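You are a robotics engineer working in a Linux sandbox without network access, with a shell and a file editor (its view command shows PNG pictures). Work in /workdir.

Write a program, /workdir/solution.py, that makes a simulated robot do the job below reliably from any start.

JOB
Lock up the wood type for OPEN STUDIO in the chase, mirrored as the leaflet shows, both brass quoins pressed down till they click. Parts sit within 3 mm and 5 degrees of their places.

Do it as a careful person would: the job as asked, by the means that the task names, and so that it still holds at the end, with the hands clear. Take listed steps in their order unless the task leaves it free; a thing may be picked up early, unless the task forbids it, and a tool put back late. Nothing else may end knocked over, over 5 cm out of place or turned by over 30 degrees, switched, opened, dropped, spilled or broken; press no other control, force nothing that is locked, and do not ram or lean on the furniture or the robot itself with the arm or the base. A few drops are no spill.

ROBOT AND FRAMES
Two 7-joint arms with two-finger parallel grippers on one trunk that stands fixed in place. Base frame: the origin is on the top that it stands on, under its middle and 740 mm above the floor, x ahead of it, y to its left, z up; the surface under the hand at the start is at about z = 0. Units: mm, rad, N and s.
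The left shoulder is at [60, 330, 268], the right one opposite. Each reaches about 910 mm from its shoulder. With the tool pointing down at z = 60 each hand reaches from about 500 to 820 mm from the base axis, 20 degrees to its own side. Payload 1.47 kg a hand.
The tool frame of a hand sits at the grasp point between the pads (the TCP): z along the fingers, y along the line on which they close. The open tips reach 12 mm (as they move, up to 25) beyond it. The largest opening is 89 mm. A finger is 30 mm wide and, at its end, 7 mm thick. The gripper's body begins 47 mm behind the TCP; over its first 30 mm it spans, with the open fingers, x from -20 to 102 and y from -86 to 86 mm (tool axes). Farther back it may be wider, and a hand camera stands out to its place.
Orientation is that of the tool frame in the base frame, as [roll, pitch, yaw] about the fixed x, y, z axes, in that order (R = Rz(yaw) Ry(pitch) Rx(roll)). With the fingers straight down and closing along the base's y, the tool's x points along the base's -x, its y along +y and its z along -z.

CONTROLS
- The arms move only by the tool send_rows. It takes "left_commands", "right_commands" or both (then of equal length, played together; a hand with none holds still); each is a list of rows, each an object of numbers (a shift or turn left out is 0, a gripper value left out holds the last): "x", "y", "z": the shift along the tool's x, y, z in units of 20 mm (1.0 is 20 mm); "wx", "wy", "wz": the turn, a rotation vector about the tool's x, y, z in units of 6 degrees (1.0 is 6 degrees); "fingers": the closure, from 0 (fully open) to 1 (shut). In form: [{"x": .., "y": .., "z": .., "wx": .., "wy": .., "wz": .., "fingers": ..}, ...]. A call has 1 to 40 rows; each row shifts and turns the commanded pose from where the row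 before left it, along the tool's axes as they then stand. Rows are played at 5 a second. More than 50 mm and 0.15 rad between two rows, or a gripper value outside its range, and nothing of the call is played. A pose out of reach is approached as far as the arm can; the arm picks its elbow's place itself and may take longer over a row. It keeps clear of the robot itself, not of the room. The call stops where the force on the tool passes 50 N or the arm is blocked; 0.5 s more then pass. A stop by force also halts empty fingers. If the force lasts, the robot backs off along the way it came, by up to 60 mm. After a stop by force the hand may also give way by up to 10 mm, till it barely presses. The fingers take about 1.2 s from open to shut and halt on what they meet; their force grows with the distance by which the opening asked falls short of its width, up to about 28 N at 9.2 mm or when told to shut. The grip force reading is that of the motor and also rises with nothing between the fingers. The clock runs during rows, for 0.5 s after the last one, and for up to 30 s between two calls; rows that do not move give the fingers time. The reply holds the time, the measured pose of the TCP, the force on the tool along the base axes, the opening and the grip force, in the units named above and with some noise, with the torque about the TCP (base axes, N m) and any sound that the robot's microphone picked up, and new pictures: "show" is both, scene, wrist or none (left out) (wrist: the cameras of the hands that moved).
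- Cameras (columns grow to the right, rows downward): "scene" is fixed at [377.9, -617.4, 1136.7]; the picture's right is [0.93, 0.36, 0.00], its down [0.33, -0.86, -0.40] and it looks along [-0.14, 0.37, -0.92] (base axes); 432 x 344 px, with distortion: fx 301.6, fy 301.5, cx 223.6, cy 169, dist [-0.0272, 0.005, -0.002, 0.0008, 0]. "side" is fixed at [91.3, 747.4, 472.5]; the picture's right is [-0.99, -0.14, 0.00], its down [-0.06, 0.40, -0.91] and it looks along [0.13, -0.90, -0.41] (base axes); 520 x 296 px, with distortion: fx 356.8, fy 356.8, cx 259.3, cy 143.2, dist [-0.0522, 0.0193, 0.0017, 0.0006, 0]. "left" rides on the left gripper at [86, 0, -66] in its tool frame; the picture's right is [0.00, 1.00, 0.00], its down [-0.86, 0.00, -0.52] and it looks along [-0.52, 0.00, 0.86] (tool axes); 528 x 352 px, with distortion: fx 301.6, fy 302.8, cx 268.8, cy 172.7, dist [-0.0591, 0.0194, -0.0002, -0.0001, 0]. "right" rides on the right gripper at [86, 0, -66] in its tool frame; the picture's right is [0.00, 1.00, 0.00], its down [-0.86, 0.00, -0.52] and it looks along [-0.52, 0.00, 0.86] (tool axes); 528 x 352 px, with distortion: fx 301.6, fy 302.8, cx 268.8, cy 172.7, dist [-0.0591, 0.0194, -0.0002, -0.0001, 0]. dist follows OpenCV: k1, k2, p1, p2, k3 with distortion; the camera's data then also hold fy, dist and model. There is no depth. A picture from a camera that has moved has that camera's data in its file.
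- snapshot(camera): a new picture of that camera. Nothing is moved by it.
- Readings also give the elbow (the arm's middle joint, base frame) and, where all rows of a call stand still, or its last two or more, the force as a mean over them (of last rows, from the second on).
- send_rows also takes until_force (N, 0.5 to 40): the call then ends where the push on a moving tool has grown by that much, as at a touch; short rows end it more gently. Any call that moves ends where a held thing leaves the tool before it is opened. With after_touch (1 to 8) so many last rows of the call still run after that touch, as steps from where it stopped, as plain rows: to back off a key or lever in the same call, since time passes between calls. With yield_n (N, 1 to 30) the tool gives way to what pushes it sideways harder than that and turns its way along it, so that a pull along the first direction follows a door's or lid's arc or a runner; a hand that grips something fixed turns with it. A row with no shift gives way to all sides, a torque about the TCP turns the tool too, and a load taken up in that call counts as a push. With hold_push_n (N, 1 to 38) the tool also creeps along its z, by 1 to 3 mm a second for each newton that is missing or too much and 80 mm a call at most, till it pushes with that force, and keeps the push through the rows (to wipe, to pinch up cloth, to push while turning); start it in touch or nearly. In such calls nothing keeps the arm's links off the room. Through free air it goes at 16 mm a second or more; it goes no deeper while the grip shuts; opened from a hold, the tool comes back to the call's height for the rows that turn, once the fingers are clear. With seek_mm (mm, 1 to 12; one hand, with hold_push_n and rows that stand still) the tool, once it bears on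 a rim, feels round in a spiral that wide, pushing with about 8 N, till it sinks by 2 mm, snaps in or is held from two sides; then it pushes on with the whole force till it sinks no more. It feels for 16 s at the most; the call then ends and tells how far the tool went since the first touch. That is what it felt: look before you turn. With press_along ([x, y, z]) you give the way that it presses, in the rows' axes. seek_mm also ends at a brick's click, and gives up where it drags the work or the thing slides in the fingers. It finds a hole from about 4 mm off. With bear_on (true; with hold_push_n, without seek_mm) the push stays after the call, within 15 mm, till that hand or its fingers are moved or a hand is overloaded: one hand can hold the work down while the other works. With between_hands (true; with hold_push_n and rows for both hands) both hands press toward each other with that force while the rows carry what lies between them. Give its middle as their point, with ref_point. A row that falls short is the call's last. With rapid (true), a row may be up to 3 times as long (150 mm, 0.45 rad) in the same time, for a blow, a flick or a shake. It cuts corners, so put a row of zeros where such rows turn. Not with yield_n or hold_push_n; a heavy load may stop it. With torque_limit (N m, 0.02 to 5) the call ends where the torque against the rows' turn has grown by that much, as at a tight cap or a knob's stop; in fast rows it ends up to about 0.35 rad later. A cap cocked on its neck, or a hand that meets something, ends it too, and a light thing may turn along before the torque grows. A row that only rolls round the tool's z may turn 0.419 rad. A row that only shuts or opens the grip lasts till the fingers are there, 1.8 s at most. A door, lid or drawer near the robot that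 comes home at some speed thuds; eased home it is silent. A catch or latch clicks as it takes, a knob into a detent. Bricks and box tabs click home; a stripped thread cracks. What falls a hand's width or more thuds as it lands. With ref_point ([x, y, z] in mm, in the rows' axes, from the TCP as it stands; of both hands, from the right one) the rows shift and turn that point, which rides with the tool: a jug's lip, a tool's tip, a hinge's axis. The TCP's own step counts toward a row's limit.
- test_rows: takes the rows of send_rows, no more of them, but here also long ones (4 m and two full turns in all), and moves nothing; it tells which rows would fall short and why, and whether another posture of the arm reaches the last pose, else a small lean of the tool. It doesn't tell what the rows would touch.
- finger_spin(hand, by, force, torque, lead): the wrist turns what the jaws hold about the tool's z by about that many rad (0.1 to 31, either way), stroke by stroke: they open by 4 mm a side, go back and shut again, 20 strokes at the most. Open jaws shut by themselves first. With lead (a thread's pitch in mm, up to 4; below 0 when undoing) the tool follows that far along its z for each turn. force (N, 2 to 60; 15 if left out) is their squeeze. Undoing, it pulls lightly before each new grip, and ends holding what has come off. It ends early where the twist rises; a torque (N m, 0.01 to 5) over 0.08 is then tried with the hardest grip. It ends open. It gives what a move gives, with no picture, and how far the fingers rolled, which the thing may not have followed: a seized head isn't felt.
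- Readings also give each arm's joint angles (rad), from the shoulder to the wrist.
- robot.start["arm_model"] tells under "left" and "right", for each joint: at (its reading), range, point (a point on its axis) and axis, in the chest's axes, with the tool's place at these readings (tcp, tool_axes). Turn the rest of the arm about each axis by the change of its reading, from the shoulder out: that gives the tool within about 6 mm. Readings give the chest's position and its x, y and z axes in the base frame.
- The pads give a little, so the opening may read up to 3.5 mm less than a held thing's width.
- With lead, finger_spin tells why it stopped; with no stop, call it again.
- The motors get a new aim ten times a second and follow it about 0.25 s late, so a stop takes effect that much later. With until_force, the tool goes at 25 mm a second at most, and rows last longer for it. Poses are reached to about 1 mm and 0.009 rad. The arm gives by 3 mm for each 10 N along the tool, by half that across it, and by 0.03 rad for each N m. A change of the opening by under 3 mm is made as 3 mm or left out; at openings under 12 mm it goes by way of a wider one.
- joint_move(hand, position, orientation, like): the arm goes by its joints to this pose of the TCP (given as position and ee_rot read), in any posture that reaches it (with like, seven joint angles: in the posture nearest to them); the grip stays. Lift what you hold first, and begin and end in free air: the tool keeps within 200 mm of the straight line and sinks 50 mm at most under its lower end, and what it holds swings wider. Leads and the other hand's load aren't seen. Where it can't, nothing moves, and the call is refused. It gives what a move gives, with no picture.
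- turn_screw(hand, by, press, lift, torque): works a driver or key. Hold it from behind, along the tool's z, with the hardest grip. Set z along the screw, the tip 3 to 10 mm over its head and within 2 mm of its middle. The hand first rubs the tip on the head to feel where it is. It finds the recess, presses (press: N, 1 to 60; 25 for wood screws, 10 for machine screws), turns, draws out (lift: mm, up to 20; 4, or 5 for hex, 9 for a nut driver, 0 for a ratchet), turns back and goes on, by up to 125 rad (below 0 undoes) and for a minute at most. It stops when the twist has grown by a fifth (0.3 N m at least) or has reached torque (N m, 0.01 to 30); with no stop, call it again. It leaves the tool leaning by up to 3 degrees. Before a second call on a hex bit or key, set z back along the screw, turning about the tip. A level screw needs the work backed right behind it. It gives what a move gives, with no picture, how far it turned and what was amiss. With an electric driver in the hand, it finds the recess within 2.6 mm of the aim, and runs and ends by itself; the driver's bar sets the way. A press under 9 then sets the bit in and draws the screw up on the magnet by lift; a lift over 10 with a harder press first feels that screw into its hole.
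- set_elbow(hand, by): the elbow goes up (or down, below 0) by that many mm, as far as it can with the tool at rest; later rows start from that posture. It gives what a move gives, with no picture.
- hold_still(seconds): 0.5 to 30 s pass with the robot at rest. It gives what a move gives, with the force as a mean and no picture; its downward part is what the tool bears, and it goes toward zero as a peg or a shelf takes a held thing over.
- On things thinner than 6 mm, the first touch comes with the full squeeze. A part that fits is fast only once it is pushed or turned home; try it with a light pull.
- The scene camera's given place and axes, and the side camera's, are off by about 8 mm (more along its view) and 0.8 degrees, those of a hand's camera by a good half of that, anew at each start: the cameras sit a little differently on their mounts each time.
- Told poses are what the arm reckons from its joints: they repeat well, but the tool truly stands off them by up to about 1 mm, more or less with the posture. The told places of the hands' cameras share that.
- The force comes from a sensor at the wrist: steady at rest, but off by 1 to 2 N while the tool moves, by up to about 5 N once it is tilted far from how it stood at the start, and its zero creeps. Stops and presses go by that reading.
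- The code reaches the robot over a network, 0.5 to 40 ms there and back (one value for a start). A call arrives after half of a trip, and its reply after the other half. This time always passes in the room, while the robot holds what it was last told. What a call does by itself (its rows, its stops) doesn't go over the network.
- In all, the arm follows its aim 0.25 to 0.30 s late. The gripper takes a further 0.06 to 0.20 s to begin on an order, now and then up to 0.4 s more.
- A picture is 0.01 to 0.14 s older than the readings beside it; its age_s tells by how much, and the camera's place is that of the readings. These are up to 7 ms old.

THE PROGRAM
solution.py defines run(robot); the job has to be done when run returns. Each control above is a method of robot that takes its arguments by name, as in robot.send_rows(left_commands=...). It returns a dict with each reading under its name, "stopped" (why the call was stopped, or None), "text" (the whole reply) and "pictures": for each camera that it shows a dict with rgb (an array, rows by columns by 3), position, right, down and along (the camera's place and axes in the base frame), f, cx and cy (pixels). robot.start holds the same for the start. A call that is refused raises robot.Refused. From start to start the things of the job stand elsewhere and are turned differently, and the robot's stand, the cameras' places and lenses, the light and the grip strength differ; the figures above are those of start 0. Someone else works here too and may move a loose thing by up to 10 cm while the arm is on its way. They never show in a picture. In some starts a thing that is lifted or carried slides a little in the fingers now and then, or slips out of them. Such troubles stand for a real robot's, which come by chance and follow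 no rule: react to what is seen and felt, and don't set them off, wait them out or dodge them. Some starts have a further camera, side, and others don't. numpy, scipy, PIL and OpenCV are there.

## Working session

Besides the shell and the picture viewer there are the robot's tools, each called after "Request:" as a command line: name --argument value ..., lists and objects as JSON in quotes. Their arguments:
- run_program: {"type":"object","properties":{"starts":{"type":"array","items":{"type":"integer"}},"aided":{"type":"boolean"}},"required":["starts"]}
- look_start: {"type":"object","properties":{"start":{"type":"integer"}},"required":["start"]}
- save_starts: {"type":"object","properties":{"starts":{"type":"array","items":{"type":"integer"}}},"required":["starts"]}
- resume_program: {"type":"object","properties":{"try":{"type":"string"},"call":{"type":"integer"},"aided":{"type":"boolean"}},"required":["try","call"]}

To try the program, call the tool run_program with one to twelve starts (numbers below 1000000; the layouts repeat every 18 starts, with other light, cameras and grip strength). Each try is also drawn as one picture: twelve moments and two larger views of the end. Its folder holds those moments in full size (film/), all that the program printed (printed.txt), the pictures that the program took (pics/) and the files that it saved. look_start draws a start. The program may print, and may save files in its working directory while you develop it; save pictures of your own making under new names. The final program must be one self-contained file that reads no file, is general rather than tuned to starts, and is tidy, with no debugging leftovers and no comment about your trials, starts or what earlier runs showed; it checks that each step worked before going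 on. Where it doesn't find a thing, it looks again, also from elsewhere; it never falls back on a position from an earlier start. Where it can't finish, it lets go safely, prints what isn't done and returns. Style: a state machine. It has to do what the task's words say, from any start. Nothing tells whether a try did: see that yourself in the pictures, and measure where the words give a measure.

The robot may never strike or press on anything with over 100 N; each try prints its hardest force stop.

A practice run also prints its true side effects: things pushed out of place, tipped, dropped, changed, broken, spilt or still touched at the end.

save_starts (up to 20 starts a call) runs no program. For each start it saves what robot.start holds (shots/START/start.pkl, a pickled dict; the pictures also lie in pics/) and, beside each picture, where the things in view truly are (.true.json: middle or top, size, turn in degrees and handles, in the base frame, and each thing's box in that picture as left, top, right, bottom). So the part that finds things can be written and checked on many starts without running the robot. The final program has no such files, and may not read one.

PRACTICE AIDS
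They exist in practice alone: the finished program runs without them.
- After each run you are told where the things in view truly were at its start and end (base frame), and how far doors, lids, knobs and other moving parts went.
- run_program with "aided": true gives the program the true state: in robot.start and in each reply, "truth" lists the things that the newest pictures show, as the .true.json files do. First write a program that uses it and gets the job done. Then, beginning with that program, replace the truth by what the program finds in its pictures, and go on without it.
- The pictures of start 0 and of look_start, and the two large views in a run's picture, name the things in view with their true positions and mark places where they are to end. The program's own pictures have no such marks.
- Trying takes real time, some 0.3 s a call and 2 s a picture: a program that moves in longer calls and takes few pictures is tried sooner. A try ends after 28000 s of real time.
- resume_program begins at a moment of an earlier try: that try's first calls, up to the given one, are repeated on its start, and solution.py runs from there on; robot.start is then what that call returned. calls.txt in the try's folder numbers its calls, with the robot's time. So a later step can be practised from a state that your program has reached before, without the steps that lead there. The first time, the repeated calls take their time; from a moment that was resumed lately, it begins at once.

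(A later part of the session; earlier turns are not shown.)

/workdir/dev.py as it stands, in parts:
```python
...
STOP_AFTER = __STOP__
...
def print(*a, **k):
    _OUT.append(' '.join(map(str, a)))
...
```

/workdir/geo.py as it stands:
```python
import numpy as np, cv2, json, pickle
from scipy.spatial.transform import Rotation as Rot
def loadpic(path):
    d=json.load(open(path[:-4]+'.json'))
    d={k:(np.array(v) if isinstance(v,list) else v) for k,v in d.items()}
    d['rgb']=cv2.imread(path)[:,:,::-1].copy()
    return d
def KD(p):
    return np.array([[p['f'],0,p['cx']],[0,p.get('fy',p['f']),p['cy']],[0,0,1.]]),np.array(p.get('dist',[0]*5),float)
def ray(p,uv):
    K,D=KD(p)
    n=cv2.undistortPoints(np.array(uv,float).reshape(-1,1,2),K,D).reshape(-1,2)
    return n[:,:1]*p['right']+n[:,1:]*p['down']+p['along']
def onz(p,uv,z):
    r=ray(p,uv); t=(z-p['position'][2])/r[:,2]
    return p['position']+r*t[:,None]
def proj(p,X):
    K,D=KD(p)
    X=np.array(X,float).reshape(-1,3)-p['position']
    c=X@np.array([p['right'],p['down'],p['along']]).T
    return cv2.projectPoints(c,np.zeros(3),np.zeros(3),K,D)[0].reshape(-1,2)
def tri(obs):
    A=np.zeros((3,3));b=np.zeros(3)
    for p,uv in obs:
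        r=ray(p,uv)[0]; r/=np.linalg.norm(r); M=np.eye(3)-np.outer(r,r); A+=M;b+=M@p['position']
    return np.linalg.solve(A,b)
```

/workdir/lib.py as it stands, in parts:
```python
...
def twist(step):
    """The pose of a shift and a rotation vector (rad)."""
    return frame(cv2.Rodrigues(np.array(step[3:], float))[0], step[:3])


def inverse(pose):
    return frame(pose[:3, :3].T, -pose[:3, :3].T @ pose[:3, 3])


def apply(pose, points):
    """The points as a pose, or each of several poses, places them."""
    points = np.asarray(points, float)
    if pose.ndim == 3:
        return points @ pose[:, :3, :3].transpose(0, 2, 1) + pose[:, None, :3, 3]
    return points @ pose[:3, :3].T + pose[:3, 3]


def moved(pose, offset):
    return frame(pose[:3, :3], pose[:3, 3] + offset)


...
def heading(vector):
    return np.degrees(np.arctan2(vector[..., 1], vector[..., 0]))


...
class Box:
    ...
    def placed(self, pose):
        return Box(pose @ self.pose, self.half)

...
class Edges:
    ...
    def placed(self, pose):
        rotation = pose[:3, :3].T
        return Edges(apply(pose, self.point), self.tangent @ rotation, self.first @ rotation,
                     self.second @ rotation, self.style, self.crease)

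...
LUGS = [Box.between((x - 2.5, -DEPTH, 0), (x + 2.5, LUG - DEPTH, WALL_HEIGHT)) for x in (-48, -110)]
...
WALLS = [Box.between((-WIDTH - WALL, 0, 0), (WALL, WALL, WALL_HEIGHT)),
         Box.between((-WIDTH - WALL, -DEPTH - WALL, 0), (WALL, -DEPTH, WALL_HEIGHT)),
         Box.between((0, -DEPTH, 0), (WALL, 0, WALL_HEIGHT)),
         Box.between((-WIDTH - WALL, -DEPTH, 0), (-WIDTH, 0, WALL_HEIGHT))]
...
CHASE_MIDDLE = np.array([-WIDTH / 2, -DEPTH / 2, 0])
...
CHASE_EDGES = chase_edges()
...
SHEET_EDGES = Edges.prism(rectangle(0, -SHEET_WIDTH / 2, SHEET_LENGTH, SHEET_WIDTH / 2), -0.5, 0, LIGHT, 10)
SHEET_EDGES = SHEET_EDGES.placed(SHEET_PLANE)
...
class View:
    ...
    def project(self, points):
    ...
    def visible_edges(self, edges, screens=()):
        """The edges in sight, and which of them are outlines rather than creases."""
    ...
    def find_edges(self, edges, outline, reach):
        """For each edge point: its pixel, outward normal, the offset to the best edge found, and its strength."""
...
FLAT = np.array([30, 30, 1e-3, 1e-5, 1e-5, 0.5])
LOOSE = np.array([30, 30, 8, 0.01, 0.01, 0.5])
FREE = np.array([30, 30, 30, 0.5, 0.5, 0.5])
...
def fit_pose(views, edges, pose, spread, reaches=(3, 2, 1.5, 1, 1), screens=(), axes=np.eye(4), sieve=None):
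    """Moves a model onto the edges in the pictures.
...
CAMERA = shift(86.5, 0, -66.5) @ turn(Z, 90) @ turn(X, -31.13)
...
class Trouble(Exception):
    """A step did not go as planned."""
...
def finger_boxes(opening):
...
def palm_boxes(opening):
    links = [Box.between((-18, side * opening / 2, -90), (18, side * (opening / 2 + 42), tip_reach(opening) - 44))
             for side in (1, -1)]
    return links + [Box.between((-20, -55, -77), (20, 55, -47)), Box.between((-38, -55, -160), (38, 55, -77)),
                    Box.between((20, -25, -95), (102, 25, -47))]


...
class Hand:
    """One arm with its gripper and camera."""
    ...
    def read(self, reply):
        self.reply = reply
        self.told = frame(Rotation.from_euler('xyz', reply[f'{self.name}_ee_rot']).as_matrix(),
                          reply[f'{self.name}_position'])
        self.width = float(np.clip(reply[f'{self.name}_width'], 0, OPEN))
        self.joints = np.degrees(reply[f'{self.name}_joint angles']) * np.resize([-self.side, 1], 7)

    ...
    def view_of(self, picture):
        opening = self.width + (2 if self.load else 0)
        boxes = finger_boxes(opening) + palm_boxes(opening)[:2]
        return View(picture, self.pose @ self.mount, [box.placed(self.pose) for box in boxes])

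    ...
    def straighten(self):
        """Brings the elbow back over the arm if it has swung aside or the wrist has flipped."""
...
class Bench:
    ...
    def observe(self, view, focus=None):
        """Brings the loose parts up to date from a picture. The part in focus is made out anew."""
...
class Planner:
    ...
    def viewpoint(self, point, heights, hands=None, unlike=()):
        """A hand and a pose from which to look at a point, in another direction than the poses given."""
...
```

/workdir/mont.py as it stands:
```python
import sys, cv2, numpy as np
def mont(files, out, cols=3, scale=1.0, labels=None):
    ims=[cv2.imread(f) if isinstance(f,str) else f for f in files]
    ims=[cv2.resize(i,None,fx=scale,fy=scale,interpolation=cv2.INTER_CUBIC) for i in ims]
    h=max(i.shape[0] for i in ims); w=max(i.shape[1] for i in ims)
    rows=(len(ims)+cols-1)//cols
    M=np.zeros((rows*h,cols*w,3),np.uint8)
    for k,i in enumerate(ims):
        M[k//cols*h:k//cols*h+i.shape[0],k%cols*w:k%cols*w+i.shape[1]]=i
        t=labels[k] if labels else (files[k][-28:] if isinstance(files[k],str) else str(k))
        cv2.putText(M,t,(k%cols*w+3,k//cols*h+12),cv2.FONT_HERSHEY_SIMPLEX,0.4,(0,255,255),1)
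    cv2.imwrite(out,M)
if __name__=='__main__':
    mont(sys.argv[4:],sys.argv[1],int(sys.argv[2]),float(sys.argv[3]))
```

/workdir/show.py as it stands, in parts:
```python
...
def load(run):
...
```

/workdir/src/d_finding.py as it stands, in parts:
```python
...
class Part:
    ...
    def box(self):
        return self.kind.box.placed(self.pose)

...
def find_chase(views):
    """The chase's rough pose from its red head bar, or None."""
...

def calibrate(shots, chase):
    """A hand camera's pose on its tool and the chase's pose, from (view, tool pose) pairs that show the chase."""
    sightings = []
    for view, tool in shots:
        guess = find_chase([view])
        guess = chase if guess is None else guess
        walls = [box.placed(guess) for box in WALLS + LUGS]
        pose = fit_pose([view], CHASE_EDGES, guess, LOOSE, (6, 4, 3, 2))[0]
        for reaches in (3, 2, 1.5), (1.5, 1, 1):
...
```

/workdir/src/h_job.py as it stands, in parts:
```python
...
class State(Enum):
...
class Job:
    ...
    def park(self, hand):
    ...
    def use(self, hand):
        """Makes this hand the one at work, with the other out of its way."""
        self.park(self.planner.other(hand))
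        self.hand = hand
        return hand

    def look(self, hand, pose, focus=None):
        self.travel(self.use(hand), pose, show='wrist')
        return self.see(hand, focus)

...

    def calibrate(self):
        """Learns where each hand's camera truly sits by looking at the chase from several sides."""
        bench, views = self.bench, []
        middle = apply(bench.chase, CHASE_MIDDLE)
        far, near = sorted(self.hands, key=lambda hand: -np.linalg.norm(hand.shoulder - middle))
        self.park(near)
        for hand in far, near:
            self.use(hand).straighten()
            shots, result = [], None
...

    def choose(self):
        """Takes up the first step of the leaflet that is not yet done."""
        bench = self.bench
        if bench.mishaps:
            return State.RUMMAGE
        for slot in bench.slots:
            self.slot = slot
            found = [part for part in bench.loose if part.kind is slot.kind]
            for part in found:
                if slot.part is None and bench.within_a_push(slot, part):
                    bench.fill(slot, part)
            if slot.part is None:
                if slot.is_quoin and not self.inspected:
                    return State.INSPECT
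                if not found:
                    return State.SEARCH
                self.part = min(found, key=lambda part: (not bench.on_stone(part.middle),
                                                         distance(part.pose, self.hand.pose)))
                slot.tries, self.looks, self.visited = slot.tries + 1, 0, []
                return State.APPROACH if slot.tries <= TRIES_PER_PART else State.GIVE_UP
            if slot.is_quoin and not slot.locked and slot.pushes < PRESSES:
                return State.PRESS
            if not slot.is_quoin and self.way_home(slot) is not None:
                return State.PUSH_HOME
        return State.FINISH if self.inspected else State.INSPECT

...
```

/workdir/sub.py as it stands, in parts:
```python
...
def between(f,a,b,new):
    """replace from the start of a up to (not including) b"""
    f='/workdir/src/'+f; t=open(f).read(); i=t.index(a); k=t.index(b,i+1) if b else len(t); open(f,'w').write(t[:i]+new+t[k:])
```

```bash
cd /workdir && for d in runs/0[12][0-9]_start*; do [ -f $d/out.txt ] && echo $(basename $d) $(grep -E "^  chase" $d/out.txt | head -1); done | awk 'NF>2' | awk '!s[substr($1,5)]++' | sed 's/leaflet.*//' | paste - - ; sed -n 1,75p dev.py
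```

```text
010_start0 chase [ 369.4 -170.8 20. ] -0.32 	011_start1 chase [370.1 -70.6 20. ] -0.51 
011_start2 chase [320.6 79.4 20. ] 0.11 	014_start3 chase [ 370.3 -169.7 20. ] 0.07 
017_start4 chase [370. 29.8 20. ] 0.07 	017_start5 chase [369.9 129.8 20. ] -0.3 
017_start6 chase [320.1 179.9 20. ] -0.14 	017_start7 chase [ 370.2 -170.3 20. ] 0.53 
017_start8 chase [ 370.8 -170.2 20. ] 0.31 	017_start9 chase [369.8 30.6 20. ] -0.07 
018_start10 chase [370.3 30.1 20. ] 0.0 	018_start11 chase [ 369.9 -170.4 20. ] -0.06 
018_start12 chase [362.3 138.6 20. ] 0.55 	018_start13 chase [320. 130. 20.] 0.1 
018_start14 chase [369.8 130.3 20. ] -0.09 	018_start15 chase [370. 30.1 20. ] 0.27 
018_start16 chase [369.7 229.3 20. ] -0.06 	018_start17 chase [370. -70.3 20. ] 0.24 
018_start22 chase [369.8 30.1 20. ] 0.12 	018_start24 chase [320.2 180.2 20. ] 0.98 
018_start25 chase [ 369.5 -170.9 20. ] -0.52 	020_start23 chase [369.9 130.2 20. ] -0.3 
020_start28 chase [369.9 29.7 20. ] 0.37 	020_start29 chase [ 369.5 -170.4 20. ] -0.38 
020_start30 chase [369.9 129.9 20. ] 0.45 	020_start31 chase [319.8 130. 20. ] -0.01 
020_start32 chase [370.3 130. 20. ] -0.13 	020_start33 chase [369.9 30.1 20. ] -0.02 
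020_start34 chase [370. 230. 20.] -0.11 	020_start35 chase [370. -70.1 20. ] -0.06 
020_start40 chase [369.8 30. 20. ] -0.33 	020_start42 chase [319.9 180. 20. ] -0.22 
020_start43 chase [ 370.2 -169.9 20. ] -0.06 	023_start44 chase [ 370.2 -170.2 20. ] -0.09 
023_start45 chase [370.2 30. 20. ] 0.03 	023_start46 chase [369.9 29.6 20. ] 0.07 
023_start47 chase [ 369.9 -170.3 20. ] -0.03 	023_start48 chase [370.1 129.7 20. ] 0.02 
023_start49 chase [319.8 130. 20. ] 0.13 	023_start50 chase [370.2 129.8 20. ] 0.12 
023_start51 chase [369.5 30.6 20. ] -0.62 	023_start52 chase [370.2 229.8 20. ] -0.24 
023_start53 chase [369.8 -70.5 20. ] 0.0 	023_start54 chase [ 370.1 -170.8 20. ] -0.03 
023_start55 chase [369.9 -70. 20. ] -0.02 	025_start36 chase [ 370.2 -170. 20. ] -0.2 
025_start37 chase [369.7 -71.8 20. ] -0.37 	025_start38 chase [319.5 80.2 20. ] 1.41 
025_start39 chase [ 370. -170.1 20. ] -0.02 	025_start41 chase [370.6 129.6 20. ] -0.0 


# ================================================================== development hooks
import pickle, time, traceback, copy
np.set_printoptions(precision=1, suppress=True, linewidth=200)
STOP_AFTER = __STOP__
MOST_TROUBLES = 12
def true_kind(name):
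    if name.startswith('letter'): return BLOCKS[name.split()[1].upper()]
    return {'star block':BLOCKS['star'],'thin reglet':REGLET,'long spacing bar':LONG_BAR,'short spacing bar':SHORT_BAR,'short quoin':SHORT_QUOIN,'long quoin':LONG_QUOIN}.get(name)
class Spy:
    def __init__(s, robot):
        s.r, s.start, s.Refused, s.n, s.clock, s.pics = robot, robot.start, robot.Refused, 0, 0, 0
    def __getattr__(s, name):
        def call(**kw):
            s.n += 1
            out = getattr(s.r, name)(**kw)
            s.clock = out.get('clock', s.clock); s.pics += len(out.get('pictures') or {})
            if name == 'test_rows':
                if 'fall short' in out['text']: print(f'    #{s.n} test:', out['text'][:260])
                return out
            odd = {k: v for k, v in out.items() if k not in s.start and k not in ('truth', 'taken') and 'mean force' not in k and 'joints allow' not in k and 'stopped in' not in k and 'stops so far' not in k}
            h = next((k[:-9] for k in kw if k.endswith('_commands')), kw.get('hand'))
            if out.get('stopped') or odd or name in ('joint_move', 'set_elbow'):
                print(f'    #{s.n} {name} {h} t={s.clock:.1f} at {out.get(f"{h}_position")} F {out.get(f"{h}_contact_force")} w {out.get(f"{h}_width")}', (out.get('stopped') or '').replace('the force on the tool changed by as much as was asked','TOUCH').split('; the commanded')[0][:200], odd or '', np.degrees(out[f'{h}_joint angles']).round() if name != 'send_rows' else '')
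            return out
        return call
def _wrap_state(name):
    f = getattr(Job, name)
    def g(self):
        t = time.process_time()
        print(f'#{self.robot.n} t={self.robot.clock:.0f} {name.upper()} {self.slot.kind.name if self.slot else ""} [{self.hand.name}]') if name != 'choose' else None
        if name == 'choose' and STOP_AFTER and self.bench.slots[STOP_AFTER - 1].part and self.way_home(self.bench.slots[STOP_AFTER - 1]) is None: return State.DONE
        if name == 'choose': snap(self)
        before = list(self.bench.loose)
        out = f(self)
        if name == 'calibrate':
            print('  chase', apply(self.bench.chase, CHASE_MIDDLE), round(heading(self.bench.chase[:2, 1]), 2), 'leaflet', self.bench.leaflet[:2, 3], round(heading(self.bench.leaflet[:2, 0]), 1))
            for h in self.hands: print('  mount', (inverse(CAMERA) @ h.mount)[:3, 3], np.degrees(rotation_between(CAMERA, h.mount)), 'offset', h.offset)
        if name == 'rummage':
            print('  found', ' '.join(f'{p.kind.name}{p.middle} up{p.pose[2,:3].round(2).tolist()}:{p.score:.2f}' for p in self.bench.loose if p not in before))
        if name in ('calibrate', 'search'):
            print('  loose', ' '.join(f'{p.kind.name}({p.middle[0]:.0f},{p.middle[1]:.0f}):{p.score:.2f}' for p in self.bench.loose), 'leads', [np.int32(l[:2]).tolist() for l in self.bench.leads])
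        if name == 'approach' and self.grasp:
            p, g_ = self.part, self.grasp
            print(f'  {p.kind.name} at {p.middle} up {p.pose[2,:3]} score {p.score:.2f} {g_.hand.name} w{g_.width} o{g_.opening} lean {np.degrees(np.arccos(-(p.pose@g_.pose)[2,2])):.0f} rest {g_.rest is not None} q {g_.hand.joints.round()} -> {out.name}')
        if name in ('push_home', 'press', 'inspect'):
            print('  forme', ' '.join(f'{s.kind.name}({e[0]:.1f},{e[1]:.1f},{a:.1f}|{s.part.score:.2f})' for s in self.bench.slots[:None] if s.part and (name == 'inspect' or s in self.bench.slots[max(0, self.bench.slots.index(self.slot) - 2):]) for e, a in [self.bench.error(s)]), 'off', self.hand.offset)
        if time.process_time() - t > 6: print(f'  cpu {time.process_time() - t:.1f}')
        return out
    setattr(Job, name, g)
for _s in State:
    if _s is not State.DONE: _wrap_state(_s.name.lower())
_measure = Job.measure_load
def _m(self, hand, view):
    before = hand.load.pose
    _measure(self, hand, view)
    LOG[-1]['measured'] = hand.load.pose
    print(f'  in hand {hand.load.kind.name} moved {(hand.load.pose - before)[:3, 3]} turned {np.degrees(Rotation.from_matrix(hand.load.pose[:3,:3] @ before[:3,:3].T).as_rotvec())} score {hand.load.score:.2f} w {hand.width}')
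Job.measure_load = _m
LOG = []
_picture = Hand.picture
def _p(self):
    view = _picture(self)
    b = JOB.bench
    LOG.append(dict(n=self.robot.n, hand=self.name, pose=view.pose, tool=self.pose, width=self.width, load=self.load and (self.load.kind.name, self.load.pose), chase=b.chase, leaflet=b.leaflet,
                    loose=[(p.kind.name, p.pose, p.score, p.grain) for p in b.loose], slots=[s.part and (s.part.pose, s.part.score, s.part.grain) for s in b.slots], fallen=[k.name for k in b.fallen], seen=b.seen.copy(), joints=self.joints, truth=self.reply.get('truth')))
    return view
Hand.picture = _p
import builtins
_OUT = []
def print(*a, **k):
    _OUT.append(' '.join(map(str, a)))
_follow = Hand.follow
TRACE = []
```

```bash
cd /workdir && cat src/e_arm.py; sed -n 1,60p src/d_finding.py
```

```text
# ------------------------------------------------------------------------------------ the arms

OPEN = 88.8
FINGER_HALF_WIDTH, PLATE, RIB = 15.0, 6.7, 13.3
DOWN = turn(Y, 180)
CAMERA = shift(86.5, 0, -66.5) @ turn(Z, 90) @ turn(X, -31.13)
ROW_SHIFT, ROW_TURN, ROWS_PER_CALL = 45.0, 0.14, 40
UPPER_ARM, FOREARM = np.array([52.5, 293.0]), np.array([-77.5, 342.6])
WRIST_BACK, WRIST_ASIDE, ARM_RADIUS = 247.0, 76.0, 55.0


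class Trouble(Exception):
    """A step did not go as planned."""


def tip_reach(opening):
    """How far the fingertips stand beyond the TCP."""
    return np.sqrt(55 ** 2 - (opening / 2 - 9) ** 2) - 30.04


def finger_boxes(opening):
    tip, boxes = tip_reach(opening), []
    for side in (1, -1):
        inner = side * opening / 2
        boxes += [Box.between((-FINGER_HALF_WIDTH, inner, tip - 42), (FINGER_HALF_WIDTH, inner + side * PLATE, tip)),
                  Box.between((-9, inner, tip - 44), (9, inner + side * RIB, tip - 8))]
    return boxes


def palm_boxes(opening):
    links = [Box.between((-18, side * opening / 2, -90), (18, side * (opening / 2 + 42), tip_reach(opening) - 44))
             for side in (1, -1)]
    return links + [Box.between((-20, -55, -77), (20, 55, -47)), Box.between((-38, -55, -160), (38, 55, -77)),
                    Box.between((20, -25, -95), (102, 25, -47))]


@lru_cache(maxsize=None)
def hand_points(opening, fine):
    return np.concatenate([box.surface(4 if fine else 15) for box in finger_boxes(opening)] +
                          [box.surface(12 if fine else 30) for box in palm_boxes(opening)])


def pointing(yaw, lean=0.0):
    """The tool pointing down; at yaw 0 its camera is toward the robot, and a lean above 0 raises the camera."""
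    return turn(Z, yaw) @ DOWN @ turn(Y, lean)


def solve_arm(shoulder, poses):
    """The elbow-up posture for each tool pose.

    Returns the joint angles (as of a right arm), points along the arm, and the margin to what it can't do.
    """
    poses = np.reshape(poses, (-1, 4, 4))
    along, closing = poses[:, :3, 2], poses[:, :3, 1]
    hub = poses[:, :3, 3] - WRIST_BACK * along - shoulder
    upper, fore = np.linalg.norm(UPPER_ARM), np.linalg.norm(FOREARM)
    aside = unit(hub * (1, 1, 0))
    for _ in range(14):
        wrist = hub - WRIST_ASIDE * aside
        out, span = unit(wrist * (1, 1, 0)), np.linalg.norm(wrist, axis=1)
        radius = (wrist * out).sum(1)
        slope = np.arctan2(radius, wrist[:, 2])
        rise = slope - np.arccos(np.clip((upper ** 2 + span ** 2 - fore ** 2) / (2 * upper * span), -1, 1))
        fall = slope + np.arccos(np.clip((fore ** 2 + span ** 2 - upper ** 2) / (2 * fore * span), -1, 1))
        pitch = fall - np.arctan2(*FOREARM)
        axis = np.sin(pitch)[:, None] * out + np.cos(pitch)[:, None] * Z
        hinge = unit(np.cross(axis, along))
        unsettled = np.linalg.norm(np.cross(hinge, -along) - aside, axis=1)
        aside = unit(0.4 * aside + np.cross(hinge, -along))
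    across, second = np.cross(Z, out), rise - np.arctan2(*UPPER_ARM)
    joints = np.degrees(np.stack([
        np.arctan2(out[:, 1], out[:, 0]), second, 0 * second, pitch - second,
        np.arctan2(-(hinge * np.cross(across, axis)).sum(1), (hinge * across).sum(1)),
        np.arccos(np.clip((axis * along).sum(1), -1, 1)),
        np.arctan2(-(closing * aside).sum(1), -(closing * hinge).sum(1))], 1))
    margin = np.min([(632 - span) / 3, (radius - 100) / 2, 150 - np.abs(joints[:, 0]), 177 - joints[:, 3],
                     110 - np.abs(joints[:, 4]), joints[:, 5] - 22, 160 - joints[:, 5], 165 - np.abs(joints[:, 6]),
                     60 - 2000 * unsettled], 0)
    elbow = upper * (np.sin(rise)[:, None] * out + np.cos(rise)[:, None] * Z)
    points = [hub + 70 * along, hub, wrist] + [wrist + share * (elbow - wrist) for share in (0.2, 0.4, 0.6, 0.8, 1)]
    return joints, shoulder + np.stack(points, 1), margin


def yaw_and_lean(pose):
    """Splits a tool's orientation into a yaw and the rotation vector of its lean, which turns with that yaw."""
    upright = Rotation.from_matrix((pose @ DOWN)[:3, :3])
    yaw = 2 * np.degrees(np.arctan2(*upright.as_quat()[2:]))
    return yaw, (Rotation.from_euler('z', -yaw, degrees=True) * upright).as_rotvec()


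def line(start, goal, step):
    """Poses along the straight way, no more than `step` apart."""
    count = int(np.ceil(max(distance(start, goal) / step, np.radians(angle_between(start, goal)) / ROW_TURN, 1e-3)))
    return [blend(start, goal, (k + 1) / count) for k in range(count)]


def rows_along(start, path):
    rows = []
    for before, pose in zip([start, *path], path):
        step = np.r_[(inverse(before) @ pose)[:3, 3] / 20, np.degrees(rotation_between(before, pose)) / 6]
        rows.append(dict(zip(('x', 'y', 'z', 'wx', 'wy', 'wz'), map(float, step))))
    return rows


class Hand:
    """One arm with its gripper and camera."""

    def __init__(self, robot, name):
        self.robot, self.name = robot, name
        self.side = 1 if name == 'left' else -1
        self.shoulder = np.add(robot.start['chest position'], robot.start['arm_model'][name]['point'][1])
        self.mount = CAMERA
        self.offset = np.zeros(3)   # from the told TCP to the true one, as the chase shows it
        self.load = None            # the part held, with its pose in the tool's frame
        self.parked = False
        self.read(robot.start)
        self.aim = self.told

    def read(self, reply):
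        self.reply = reply
        self.told = frame(Rotation.from_euler('xyz', reply[f'{self.name}_ee_rot']).as_matrix(),
                          reply[f'{self.name}_position'])
        self.width = float(np.clip(reply[f'{self.name}_width'], 0, OPEN))
        self.joints = np.degrees(reply[f'{self.name}_joint angles']) * np.resize([-self.side, 1], 7)

    @property
    def pose(self):
        return moved(self.told, self.offset)

    @property
    def target(self):
        """The commanded pose, from which the next row starts."""
        return moved(self.aim, self.offset)

    def margin(self, poses):
        return solve_arm(self.shoulder, poses)[2]

    def wind(self, poses):
        """How far the last joint stands turned at each pose."""
        return solve_arm(self.shoulder, poses)[0][:, 6]

    def sweep(self, start, vias, goal, wind=None):
        """Poses, a row apart, from start to goal by way of some points, with the wrist turning within its range."""
        stops = np.array([start[:3, 3], *vias, goal[:3, 3]])
        lengths = np.r_[0, np.cumsum(np.linalg.norm(np.diff(stops, axis=0), axis=1) + 1e-3)]
        share = np.linspace(0, 1, 901)
        points = np.stack([np.interp(share * lengths[-1], lengths, column) for column in stops.T], 1)
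        bearing = np.unwrap(heading(points - self.shoulder), period=360)
        winds = self.wind([start, goal])
        ends = []
        for pose, at, wound in zip((start, goal), bearing[[0, -1]], (winds[0] if wind is None else wind, winds[1])):
            yaw, lean = yaw_and_lean(pose)
            ends.append(np.r_[180 - wound + wrap(yaw - at - 180 + wound), lean])
        mixed = ends[0] + share[:, None] * (ends[1] - ends[0])
        yaws = Rotation.from_euler('z', (bearing + mixed[:, 0])[:, None], degrees=True)
        turns = yaws * Rotation.from_rotvec(mixed[:, 1:])
        effort = np.r_[0, np.cumsum(np.maximum((turns[:-1].inv() * turns[1:]).magnitude() / ROW_TURN,
                                               np.linalg.norm(np.diff(points, axis=0), axis=1) / ROW_SHIFT) + 1e-9)]
        count = int(np.ceil(effort[-1] * 1.06))
        chosen = np.abs(effort - effort[-1] * np.arange(1, count + 1)[:, None] / count).argmin(1)
        return [frame(rotation, point) @ DOWN for rotation, point in zip(turns[chosen].as_matrix(), points[chosen])]

    def would_reach(self, path):
        """Asks the robot whether it can follow the path."""
        every = int(np.ceil(len(path) / ROWS_PER_CALL))
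        rows = rows_along(self.target, path[::-1][::every][::-1])
        return 'fall short' not in self.robot.test_rows(**{f'{self.name}_commands': rows})['text']

    def follow(self, path, opening=None, **options):
        """Plays a path, one pose a row, and tells whether it got to the end."""
        self.parked = False
        path = [pose for before, after in zip([self.target, *path], path) for pose in line(before, after, ROW_SHIFT)]
        for first in range(0, len(path), ROWS_PER_CALL):
            piece = path[first:first + ROWS_PER_CALL]
            rows = rows_along(self.target, piece)
            if opening is not None:
                rows[0]['fingers'] = float(np.clip(1 - opening / OPEN, 0, 1))
            if first + ROWS_PER_CALL < len(path):
                settings = {name: value for name, value in options.items() if name != 'show'}
            else:
                settings = options
            self.read(self.robot.send_rows(**{f'{self.name}_commands': rows}, **settings))
            planned = moved(piece[-1], -self.offset)
            if self.reply['stopped'] or any('out of reach' in name for name in self.reply):
                self.aim = self.told
                return False
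            if distance(planned, self.told) > 12 or angle_between(planned, self.told) > 4:
                self.aim = planned
                return False
            self.aim = blend(planned, self.told, min(1.0, 0.25 + distance(planned, self.aim) / 200))
        return True

    def move(self, goal, step=ROW_SHIFT, **options):
        if not self.follow(line(self.target, goal, step), **options):
            raise Trouble(f'the {self.name} hand stopped on its way: {self.reply["stopped"] or "out of reach"}')

    def feel(self, goal, way, force, beyond=0.0, slow=0.0, step=0.5):
        """Goes that way to the goal and `beyond` it till it meets something, creeping over the last stretch.

        Returns how far short of the goal it ended. An early stop may be noise, so it has to come twice.
        """
        end, short, path = moved(goal, beyond * way), np.inf, []
        while True:
            start = path[-1] if path else self.target
            brake = blend(start, end, max(0.0, 1 - slow / max(distance(start, end), 1e-3)))
            self.follow(path + line(start, brake, 5) + line(brake, end, step), until_force=force)
            before, short = short, (goal - self.pose)[:3, 3] @ way
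            if short < 1.5 or before - short < 1.2 or 'as was asked' not in (self.reply['stopped'] or ''):
                return short
            path = line(self.target, moved(self.target, min(4.0, short + beyond) * way), 0.6)

    def grip(self, opening):
        self.follow([self.target], opening)

    def picture(self):
        """A new picture from the hand's camera, with the fingers marked as in the way."""
        if self.name not in (self.reply.get('pictures') or {}) or self.reply is self.robot.start:
            self.follow([self.target], show='wrist')
        view = self.view_of(self.reply['pictures'][self.name])
        self.reply = dict(self.reply, pictures={})
        return view

    def view_of(self, picture):
        opening = self.width + (2 if self.load else 0)
        boxes = finger_boxes(opening) + palm_boxes(opening)[:2]
        return View(picture, self.pose @ self.mount, [box.placed(self.pose) for box in boxes])

    def lift_elbow(self):
        """Raises the elbow, with the tool at rest, if it has sunk to one side."""
        sunk = solve_arm(self.shoulder, self.told)[1][0, -1, 2] - self.reply[f'{self.name}_elbow'][2]
        if sunk > 25:
            self.read(self.robot.set_elbow(hand=self.name, by=float(sunk)))
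            self.aim = self.told

    def straighten(self):
        """Brings the elbow back over the arm if it has swung aside or the wrist has flipped."""
        if max(abs(self.joints[2]), abs(self.joints[4])) > 25:
            like = np.radians(solve_arm(self.shoulder, self.told)[0][0] * np.resize([-self.side, 1], 7))
            try:
                self.read(self.robot.joint_move(
                    hand=self.name, position=self.told[:3, 3].tolist(), like=like.tolist(),
                    orientation=Rotation.from_matrix(self.told[:3, :3]).as_euler('xyz').tolist()))
                self.aim = self.told
            except self.robot.Refused:
                print(f'the {self.name} arm keeps its posture')

# ------------------------------------------------------------------------------------ finding things

TABLE = Box.between((-30, -870, -40), (770, 870, 0))
SURE, LIKELY, UNLIKE = 0.8, 0.7, 0.5    # scores of a match
HUES = dict(dark=(10, 34), wood=(37, 56), brass=(44, 90))
TELLING_HUES = dict(dark=(10, 30), wood=(40, 56), brass=(60, 90))   # those that no other stuff shows


@dataclass(eq=False)
class Part:
    """A part as last seen. `score` says how well it matched, `grain` is that picture's mm per pixel."""
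    kind: Kind
    pose: np.ndarray
    score: float = 0.0
    grain: float = 9.0
    whole: bool = False     # none of it was hidden

    @property
    def doubt(self):
        """How easily it may have been taken for another part."""
        return self.grain + 2 * (not self.whole)

    @property
    def middle(self):
        return self.pose[:3, 3]

    @property
    def up(self):
        """The normal of its uppermost side."""
        axis = self.pose[:3, np.argmax(np.abs(self.pose[2, :3]))]
        return axis * np.sign(axis[2])

    @property
    def perched(self):
        """Whether it lies on or against something rather than flat on the table or the stone."""
        return self.up[2] < 0.9995 or self.box.bounds()[0][2] > STONE_HEIGHT + 5

    @property
    def box(self):
        return self.kind.box.placed(self.pose)

    @property
    def body(self):
        return self.kind.body.placed(self.pose)


def window_round(view, box, border):
    """The first pixel and the one past the last of the picture's piece that holds the box."""
    pixels = view.project(box.corners())
    return (np.clip(np.int32(pixels.min(0)) - border, 0, view.size),
            np.clip(np.int32(pixels.max(0)) + border + 1, 0, view.size))


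def drawing(view, kind, pose, low, high):
    """The part drawn into a piece of the picture: a layer each for ground, letter face, letter flanks and sides."""
    eye = apply(inverse(pose), view.eye)
    faces = [face for face in kind.faces if np.cross(face[1] - face[0], face[2] - face[1]) @ (eye - face[0]) > 0]
    labels = np.zeros(3 * (high - low)[::-1], np.uint8)
    for label, face in enumerate(faces, 3):
        view.paint(labels, [apply(pose, face)], label, low, 3)
```

```bash
cd /workdir && cp -r src src_029 && grep -n "^def calibrate" -B3 src/d_finding.py && python3 - <<'E'
from sub import *
between('d_finding.py','def calibrate(shots, chase):','XXXX','') if False else None
s=open('src/d_finding.py').read()
i=s.index('def calibrate(shots, chase):')
j=s.find('\ndef ',i+10)
print(j, repr(s[j:j+60]) if j>0 else 'last')
E
cat sub.py; sed -n 75,140p dev.py
```

```text
321-    return fit_pose(views, SHEET_EDGES, pose, FLAT, (6, 4, 3, 3))[0] if best > 2 else None
322-
323-
324:def calibrate(shots, chase):
-1 last
def sub(f,a,b,n=1):
    f='/workdir/src/'+f; t=open(f).read(); assert t.count(a)>=1,(f,a); assert n==0 or t.count(a)==n,(f,a,t.count(a)); open(f,'w').write(t.replace(a,b))
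def between(f,a,b,new):
    """replace from the start of a up to (not including) b"""
    f='/workdir/src/'+f; t=open(f).read(); i=t.index(a); k=t.index(b,i+1) if b else len(t); open(f,'w').write(t[:i]+new+t[k:])
TRACE = []
def _f(self, path, opening=None, **o):
    a = self.told
    ok = _follow(self, path, opening, **o)
    TRACE.append((self.robot.n, self.name, len(path), opening, o, a, moved(path[-1], -self.offset), self.told, ok, self.reply[f'{self.name}_contact_force'], self.width, self.reply['text'] if ('sound' in self.reply['text'] or 'click' in self.reply['text'] or 'thud' in self.reply['text'] or not ok) else ''))
    return ok
Hand.follow = _f
import io, base64
class _P(pickle.Pickler):
    def persistent_id(s, o): return ('kind', o.name) if isinstance(o, Kind) else ('robot',) if isinstance(o, Spy) else None
class _U(pickle.Unpickler):
    def persistent_load(s, i): return {k.name: k for k in KINDS}[i[1]] if i[0] == 'kind' else s.spy
    def find_class(s, m, n): return globals()[n] if n in ('Job', 'Hand', 'Bench', 'Planner', 'Part', 'Slot', 'Box', 'Column', 'Grasp') else super().find_class(m, n)
SNAPS = {}
RESUME = __RESUME__
def snap(job):
    import sys, types
    m = sys.modules.setdefault(Job.__module__, types.ModuleType(Job.__module__))
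    for c in (Job, Hand, Bench, Planner, Part, Slot, Box, Column, Grasp): setattr(m, c.__name__, c)
    keep = [h.reply for h in job.hands]
    for h in job.hands: h.reply = {k: v for k, v in h.reply.items() if k not in ('pictures', 'truth')}
    sb, job.setbacks = job.setbacks, None
    f = io.BytesIO(); _P(f).dump(job); SNAPS[job.robot.n] = f.getvalue()
    job.setbacks = sb
    for h, r in zip(job.hands, keep): h.reply = r
def run(robot):
    global JOB
    t = time.time(); spy = Spy(robot)
    if RESUME:
        u = _U(io.BytesIO(base64.b64decode(RESUME[1]))); u.spy = spy; JOB = u.load(); spy.n = RESUME[0]; JOB.troubles = 0
        Job.locate = lambda self: State.CHOOSE
    else: JOB = Job(spy)
    JOB.setbacks = (Trouble, robot.Refused)
    try: JOB.run()
    except Exception: print(traceback.format_exc())
    pickle.dump(LOG, open('log.pkl', 'wb')); pickle.dump(TRACE, open('trace.pkl', 'wb')); pickle.dump(SNAPS, open('snaps.pkl', 'wb'))
    open('out.txt', 'w').write('\n'.join(_OUT) + '\n')
    for l in [l for l in _OUT if l[:1] not in '# '][:14]: builtins.print(l[:160])
    builtins.print(f'END calls {spy.n} pics {spy.pics} clock {spy.clock:.0f} wall {time.time() - t:.0f} cpu {time.process_time():.0f} troubles {JOB.troubles}')
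```

```bash
cd /workdir && python3 - <<'E'
from sub import *
between('d_finding.py','def calibrate(shots, chase):',None,'''def sight_chase(view, chase):
    """Points on the chase's edges (in its frame) with the normals and pixels at which a picture shows them, or None."""
    guess = find_chase([view])
    guess = chase if guess is None else guess
    walls = [box.placed(guess) for box in WALLS + LUGS]
    pose = fit_pose([view], CHASE_EDGES, guess, LOOSE, (6, 4, 3, 2))[0]
    for reaches in (3, 2, 1.5), (1.5, 1, 1):
        pose, support, _ = fit_pose([view], CHASE_EDGES, pose, FREE, reaches, walls)
        walls = [box.placed(pose) for box in WALLS + LUGS]
    edges, outline = view.visible_edges(CHASE_EDGES.placed(pose), walls)
    if support < 0.5 or len(outline) < 80:
        return None
    pixel, normal, offset, strength = view.find_edges(edges, outline, 1.5)
    good = (strength > 0.4) & (np.abs(offset) < 1.2)
    if good.sum() < 80:
        return None
    return apply(inverse(pose), edges.point[good]), normal[good], (pixel + normal * offset[:, None])[good]


def calibrate(shots, chase):
    """The chase's pose, the cameras' poses on their tools and the hands' offsets that fit all pictures of it.

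    A shot holds the number of a hand, its view, its told pose and what `sight_chase` found in that view.
    """
    spread = np.r_[2 * [8, 8, 8, 0.015, 0.015, 0.015], 4 * [1.5], 3 * len(shots) * [0.25]]

    def unpack(x):
        return (chase @ twist([x[0], x[1], 0, 0, 0, x[2]]), [CAMERA @ twist(own) for own in x[3:15].reshape(2, 6)],
                np.c_[x[15:19].reshape(2, 2), np.zeros(2)])

    def misfit(x):
        pose, mounts, offsets = unpack(x)
        errors = [x[3:] / spread]
        for (hand, view, tool, (points, normal, pixel)), slack in zip(shots, x[19:].reshape(-1, 3)):
            view.pose = moved(tool, offsets[hand] + slack) @ mounts[hand]
            errors.append(((view.project(apply(pose, points)) - pixel) * normal).sum(1) / 0.7)
        return np.concatenate(errors)

    return unpack(least_squares(misfit, np.zeros(3 + len(spread)), loss='soft_l1', x_scale='jac').x)
''')
between('h_job.py','    def calibrate(self):','    def choose(self):','''    def circle_chase(self, hand):
        """Shots of the chase from several sides.

        They are aimed at its two ends in turn, which tells a roll of the camera from a turn of the chase.
        """
        chase, shots = self.bench.chase, []
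        self.use(hand).straighten()
        while len(shots) < 4 or sum(sighting is not None for *_, sighting in shots) < 3:
            point = apply(chase, CHASE_MIDDLE + (-1) ** len(shots) * 45 * X)
            plan = self.planner.viewpoint(point, (170, 140), [hand], [tool for _, _, tool, _ in shots])
            if plan is None or len(shots) > 7:
                raise Trouble(f'the {hand.name} camera does not make out the chase')
            view = self.look(*plan)
            shots.append((self.hands.index(hand), view, hand.told, sight_chase(view, chase)))
        return shots

    def calibrate(self):
        """Learns where each hand's camera truly sits by looking at the chase."""
        bench, hands = self.bench, self.hands
        middle = apply(bench.chase, CHASE_MIDDLE)
        far, near = sorted(hands, key=lambda hand: -np.linalg.norm(hand.shoulder - middle))
        self.park(near)
        shots = self.circle_chase(far) + self.circle_chase(near)
        bench.chase, mounts, offsets = calibrate([shot for shot in shots if shot[-1]], bench.chase)
        for hand, mount, offset in zip(hands, mounts, offsets):
            hand.mount, hand.offset = mount, offset
        views = [Hand(self.robot, hand.name).view_of(self.robot.start['pictures'][hand.name]) for hand in hands]
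        for view, mount in zip(views, mounts):
            view.pose = view.pose @ inverse(CAMERA) @ mount
        for index, view, tool, _ in shots:
            view.pose = moved(tool, offsets[index]) @ mounts[index]
            views.append(view)
        bench.leaflet = fit_pose(views, SHEET_EDGES, bench.leaflet, FLAT, (8, 5, 3, 2))[0]
        for view in views:
            bench.observe(view)
        self.calibrated = True
        return State.CHOOSE

''')
s=open('dev.py').read()
s=s.replace("if name == 'choose' and STOP_AFTER and self","if name == 'choose' and STOP_AFTER < 0: return State.DONE\n        if name == 'choose' and STOP_AFTER and self")
open('dev.py','w').write(s)
E
./build.sh dev -1 && python3 lint.py; cat > t50.py <<'E'
"""joint calibration on old runs' shots"""
from off import *
import time
seen=set()
for d in sorted(glob.glob('runs/0[12][0-9]_start*')):
    r,st=d[5:8],d.split('start')[1]
    if int(r)<18 or st in seen or len(sys.argv)>1 and st not in sys.argv[1:]: continue
    try: _,log,pics=load(f'{int(r)}:{st}')
    except Exception: continue
    first=[i for i,e in enumerate(log) if not e['loose'] and e['chase'] is not None and not any(e['slots'])][:10]
    if len(first)<8: continue
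    seen.add(st); shots=[]; chase=log[first[0]]['chase']
    for i in first:
        e=log[i]; v=view_of(e,pics[i]); v.screens=[b.placed(e['tool']) for b in finger_boxes(e['width'])+palm_boxes(e['width'])[:2]]
        s=sight_chase(v,chase)
        if s: shots.append((int(e['hand']=='right'),v,e['tool'],s))
    t=time.time(); c,m,o=calibrate(shots,chase)
    old=[l for l in open(d+'/out.txt') if l.startswith('  chase')][0].split(']')[1].split()[0]
    print(r,st,len(first),len(shots),'old',old,'joint',round(heading(c[:2,1]),2),apply(c,CHASE_MIDDLE),o[:,:2].ravel(),f'{time.time()-t:.1f}s',flush=True)
E
OMP_NUM_THREADS=1 python3 t50.py 38 24 51 25 12 7 30 2 45 23
```

```text
unused global run
undefined []
018 12 8 6 old 0.55 joint -0.09 [367.4 132.8  20. ] [-2.6  3.5  2.6 -3.5] 0.8s
018 2 8 8 old 0.18 joint 0.14 [319.9  79.9  20. ] [ 0.2 -0.1 -0.2  0.1] 0.6s
018 24 8 8 old 0.98 joint 0.55 [319.9 179.8  20. ] [ 0.3  0.3 -0.3 -0.3] 0.7s
018 25 8 8 old -0.52 joint -0.24 [ 369.7 -170.4   20. ] [ 0.1  0.5 -0.1 -0.5] 1.0s
020 23 8 8 old -0.3 joint -0.27 [370.4 129.1  20. ] [-0.5  1.1  0.5 -1.1] 0.7s
020 30 8 8 old 0.45 joint 0.18 [370.  129.9  20. ] [-0. -0.  0.  0.] 0.7s
023 45 8 8 old 0.03 joint -0.2 [369.9  30.9  20. ] [ 0.3 -0.9 -0.3  0.9] 0.8s
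023 51 8 8 old -0.62 joint 25.33 [357.8  22.8  20. ] [-12.4  -2.9  34.    2.9] 4.3s
025 38 8 8 old 1.41 joint 0.51 [319.7  80.1  20. ] [-0.2  0.2  0.2 -0.2] 0.8s
```

```bash
cd /workdir && cat > t51.py <<'E'
from off import *
for run in sys.argv[1:]:
    d,log,pics=load(run); print(run)
    first=[i for i,e in enumerate(log) if not e['loose'] and e['chase'] is not None and not any(e['slots'])][:10]
    chase=log[first[0]]['chase']; print(' guess',apply(chase,CHASE_MIDDLE),heading(chase[:2,1]))
    for i in first:
        e=log[i]; v=view_of(e,pics[i]); v.screens=[b.placed(e['tool']) for b in finger_boxes(e['width'])+palm_boxes(e['width'])[:2]]
        g=find_chase([v]); s=sight_chase(v,chase)
        print(i,e['hand'],pics[i].split('/')[-1],e['tool'][:3,3],None if g is None else (apply(g,CHASE_MIDDLE),round(heading(g[:2,1]),1)), s and len(s[0]))
E
OMP_NUM_THREADS=1 python3 t51.py 23:51 18:12; grep -E "^  (chase|mount)" runs/018_start12/out.txt runs/019_start12/out.txt; sed -n '/^def find_chase/,/^def find_leaflet/p' src/d_finding.py
```

```text
23:51
 guess [378.6  29.3  20. ] -0.3656895764523571
0 right 006_right.png [369.6  29.  189.7] (array([376.8,  30.8,  20. ]), np.float64(-0.3)) 242
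1 right 006_right.png [380.8  37.4 189.8] (array([380.9,  29. ,  20. ]), np.float64(-100.5)) 242
2 right 006_right.png [387.4  27.1 189.6] (array([380.1,  28.1,  20. ]), np.float64(159.4)) 242
3 right 006_right.png [380.1  21.  190.4] (array([377.6,  27.9,  20. ]), np.float64(99.8)) 242
4 left 020_left.png [369.   27.9 192. ] (array([372.4,  28. ,  20. ]), np.float64(0.4)) 234
5 left 022_left.png [379.6  21.7 190.3] (array([370.3,  32.3,  20. ]), np.float64(0.4)) 192
6 left 025_left.png [386.5  32.5 190. ] (array([366.2,  29.8,  20. ]), np.float64(0.4)) 245
7 left 027_left.png [379.9  38.8 190.2] (array([368. ,  26.9,  20. ]), np.float64(0.4)) 192
18:12
 guess [357.3 132.6  20. ] 0.07970139576471336
0 right 007_right.png [349.4 130.1 190.1] (array([362.3, 131.2,  20. ]), np.float64(0.1)) 243
1 right 009_right.png [355.8 140.2 189.2] (array([372.7, 137.5,  20. ]), np.float64(0.0)) 206
2 right 012_right.png [365.4 132.6 189.5] None None
3 right 014_right.png [361.9 125.5 190. ] None 121
4 left 021_left.png [355.6 141.4 190. ] (array([376.8, 132.8,  20. ]), np.float64(-0.5)) 217
5 left 024_left.png [365.4 132.3 189.8] None None
6 left 026_left.png [355.2 124.  189.7] (array([362.5, 128.2,  20. ]), np.float64(-0.5)) 200
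7 left 029_left.png [349.2 129.7 189.7] (array([365.4, 135.1,  20. ]), np.float64(-0.4)) 249
runs/018_start12/out.txt:  chase [362.3 138.6  20. ] 0.55 leaflet [599.  143.5] 0.8
runs/018_start12/out.txt:  mount [-6.6  3.4 -4.1] [-0.4 -0.2  0. ] offset [-7.8  9.4  0. ]
runs/018_start12/out.txt:  mount [-4.3 -6.8  8.1] [ 0.   0.2 -0.4] offset [0. 0. 0.]
def find_chase(views):
    """The chase's rough pose from its red head bar, or None."""
    best, pose = 0.0, None
    for view in views:
        _, labels, stats, _ = cv2.connectedComponentsWithStats(np.uint8((view.red > 0.9) & (view.rgb[..., 0] > 70)))
        for label in np.flatnonzero(stats[1:, cv2.CC_STAT_AREA] > 40) + 1:
            points = view.at_height(np.argwhere(labels == label)[:, ::-1], STONE_HEIGHT + WALL_HEIGHT)
            centre, (width, length), angle = cv2.minAreaRect(np.float32(points[:, :2]))
            if width > length:
                width, length, angle = length, width, angle + 90
            if abs(length - WIDTH) > 25 or not 8 < width < 40 or TABLE.gap(np.array([*centre, 0])) > 0:
                continue
            for yaw in (angle + 90, angle - 90):
                guess = shift(*centre, STONE_HEIGHT) @ turn(Z, yaw) @ shift(WIDTH / 2, -WALL / 2)
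                guess, support, seen = fit_pose([view], CHASE_EDGES, guess, LOOSE, (5, 4, 3, 2, 1.5, 1))
                worth = (support - 0.35) * seen / np.linalg.norm(view.eye - guess[:3, 3])
                if worth > best:
                    best, pose = worth, shift(*guess[:2, 3], STONE_HEIGHT) @ turn(Z, heading(guess[:2, 0]))
    return pose


def find_leaflet(views, chase):grep: runs/019_start12/out.txt: No such file or directory
```

```bash
cd /workdir && python3 show.py 18:12 0 1 2 3 4 5 plain; tail -5 runs/018_start12/out.txt | cut -c1-300; grep -v "^[# ]" runs/018_start12/out.txt | head
```

```text
  File "solution.py", line 2072, in way_home
    ways = [*slot.owed, *ways] + [slot.toward] * (angle > 2.5)
                                 ~~~~~~~~~~~~~~^~~~~~~~~~~~~~~
TypeError: can't multiply sequence by non-int of type 'numpy.bool'

Traceback (most recent call last):
TypeError: can't multiply sequence by non-int of type 'numpy.bool'
```

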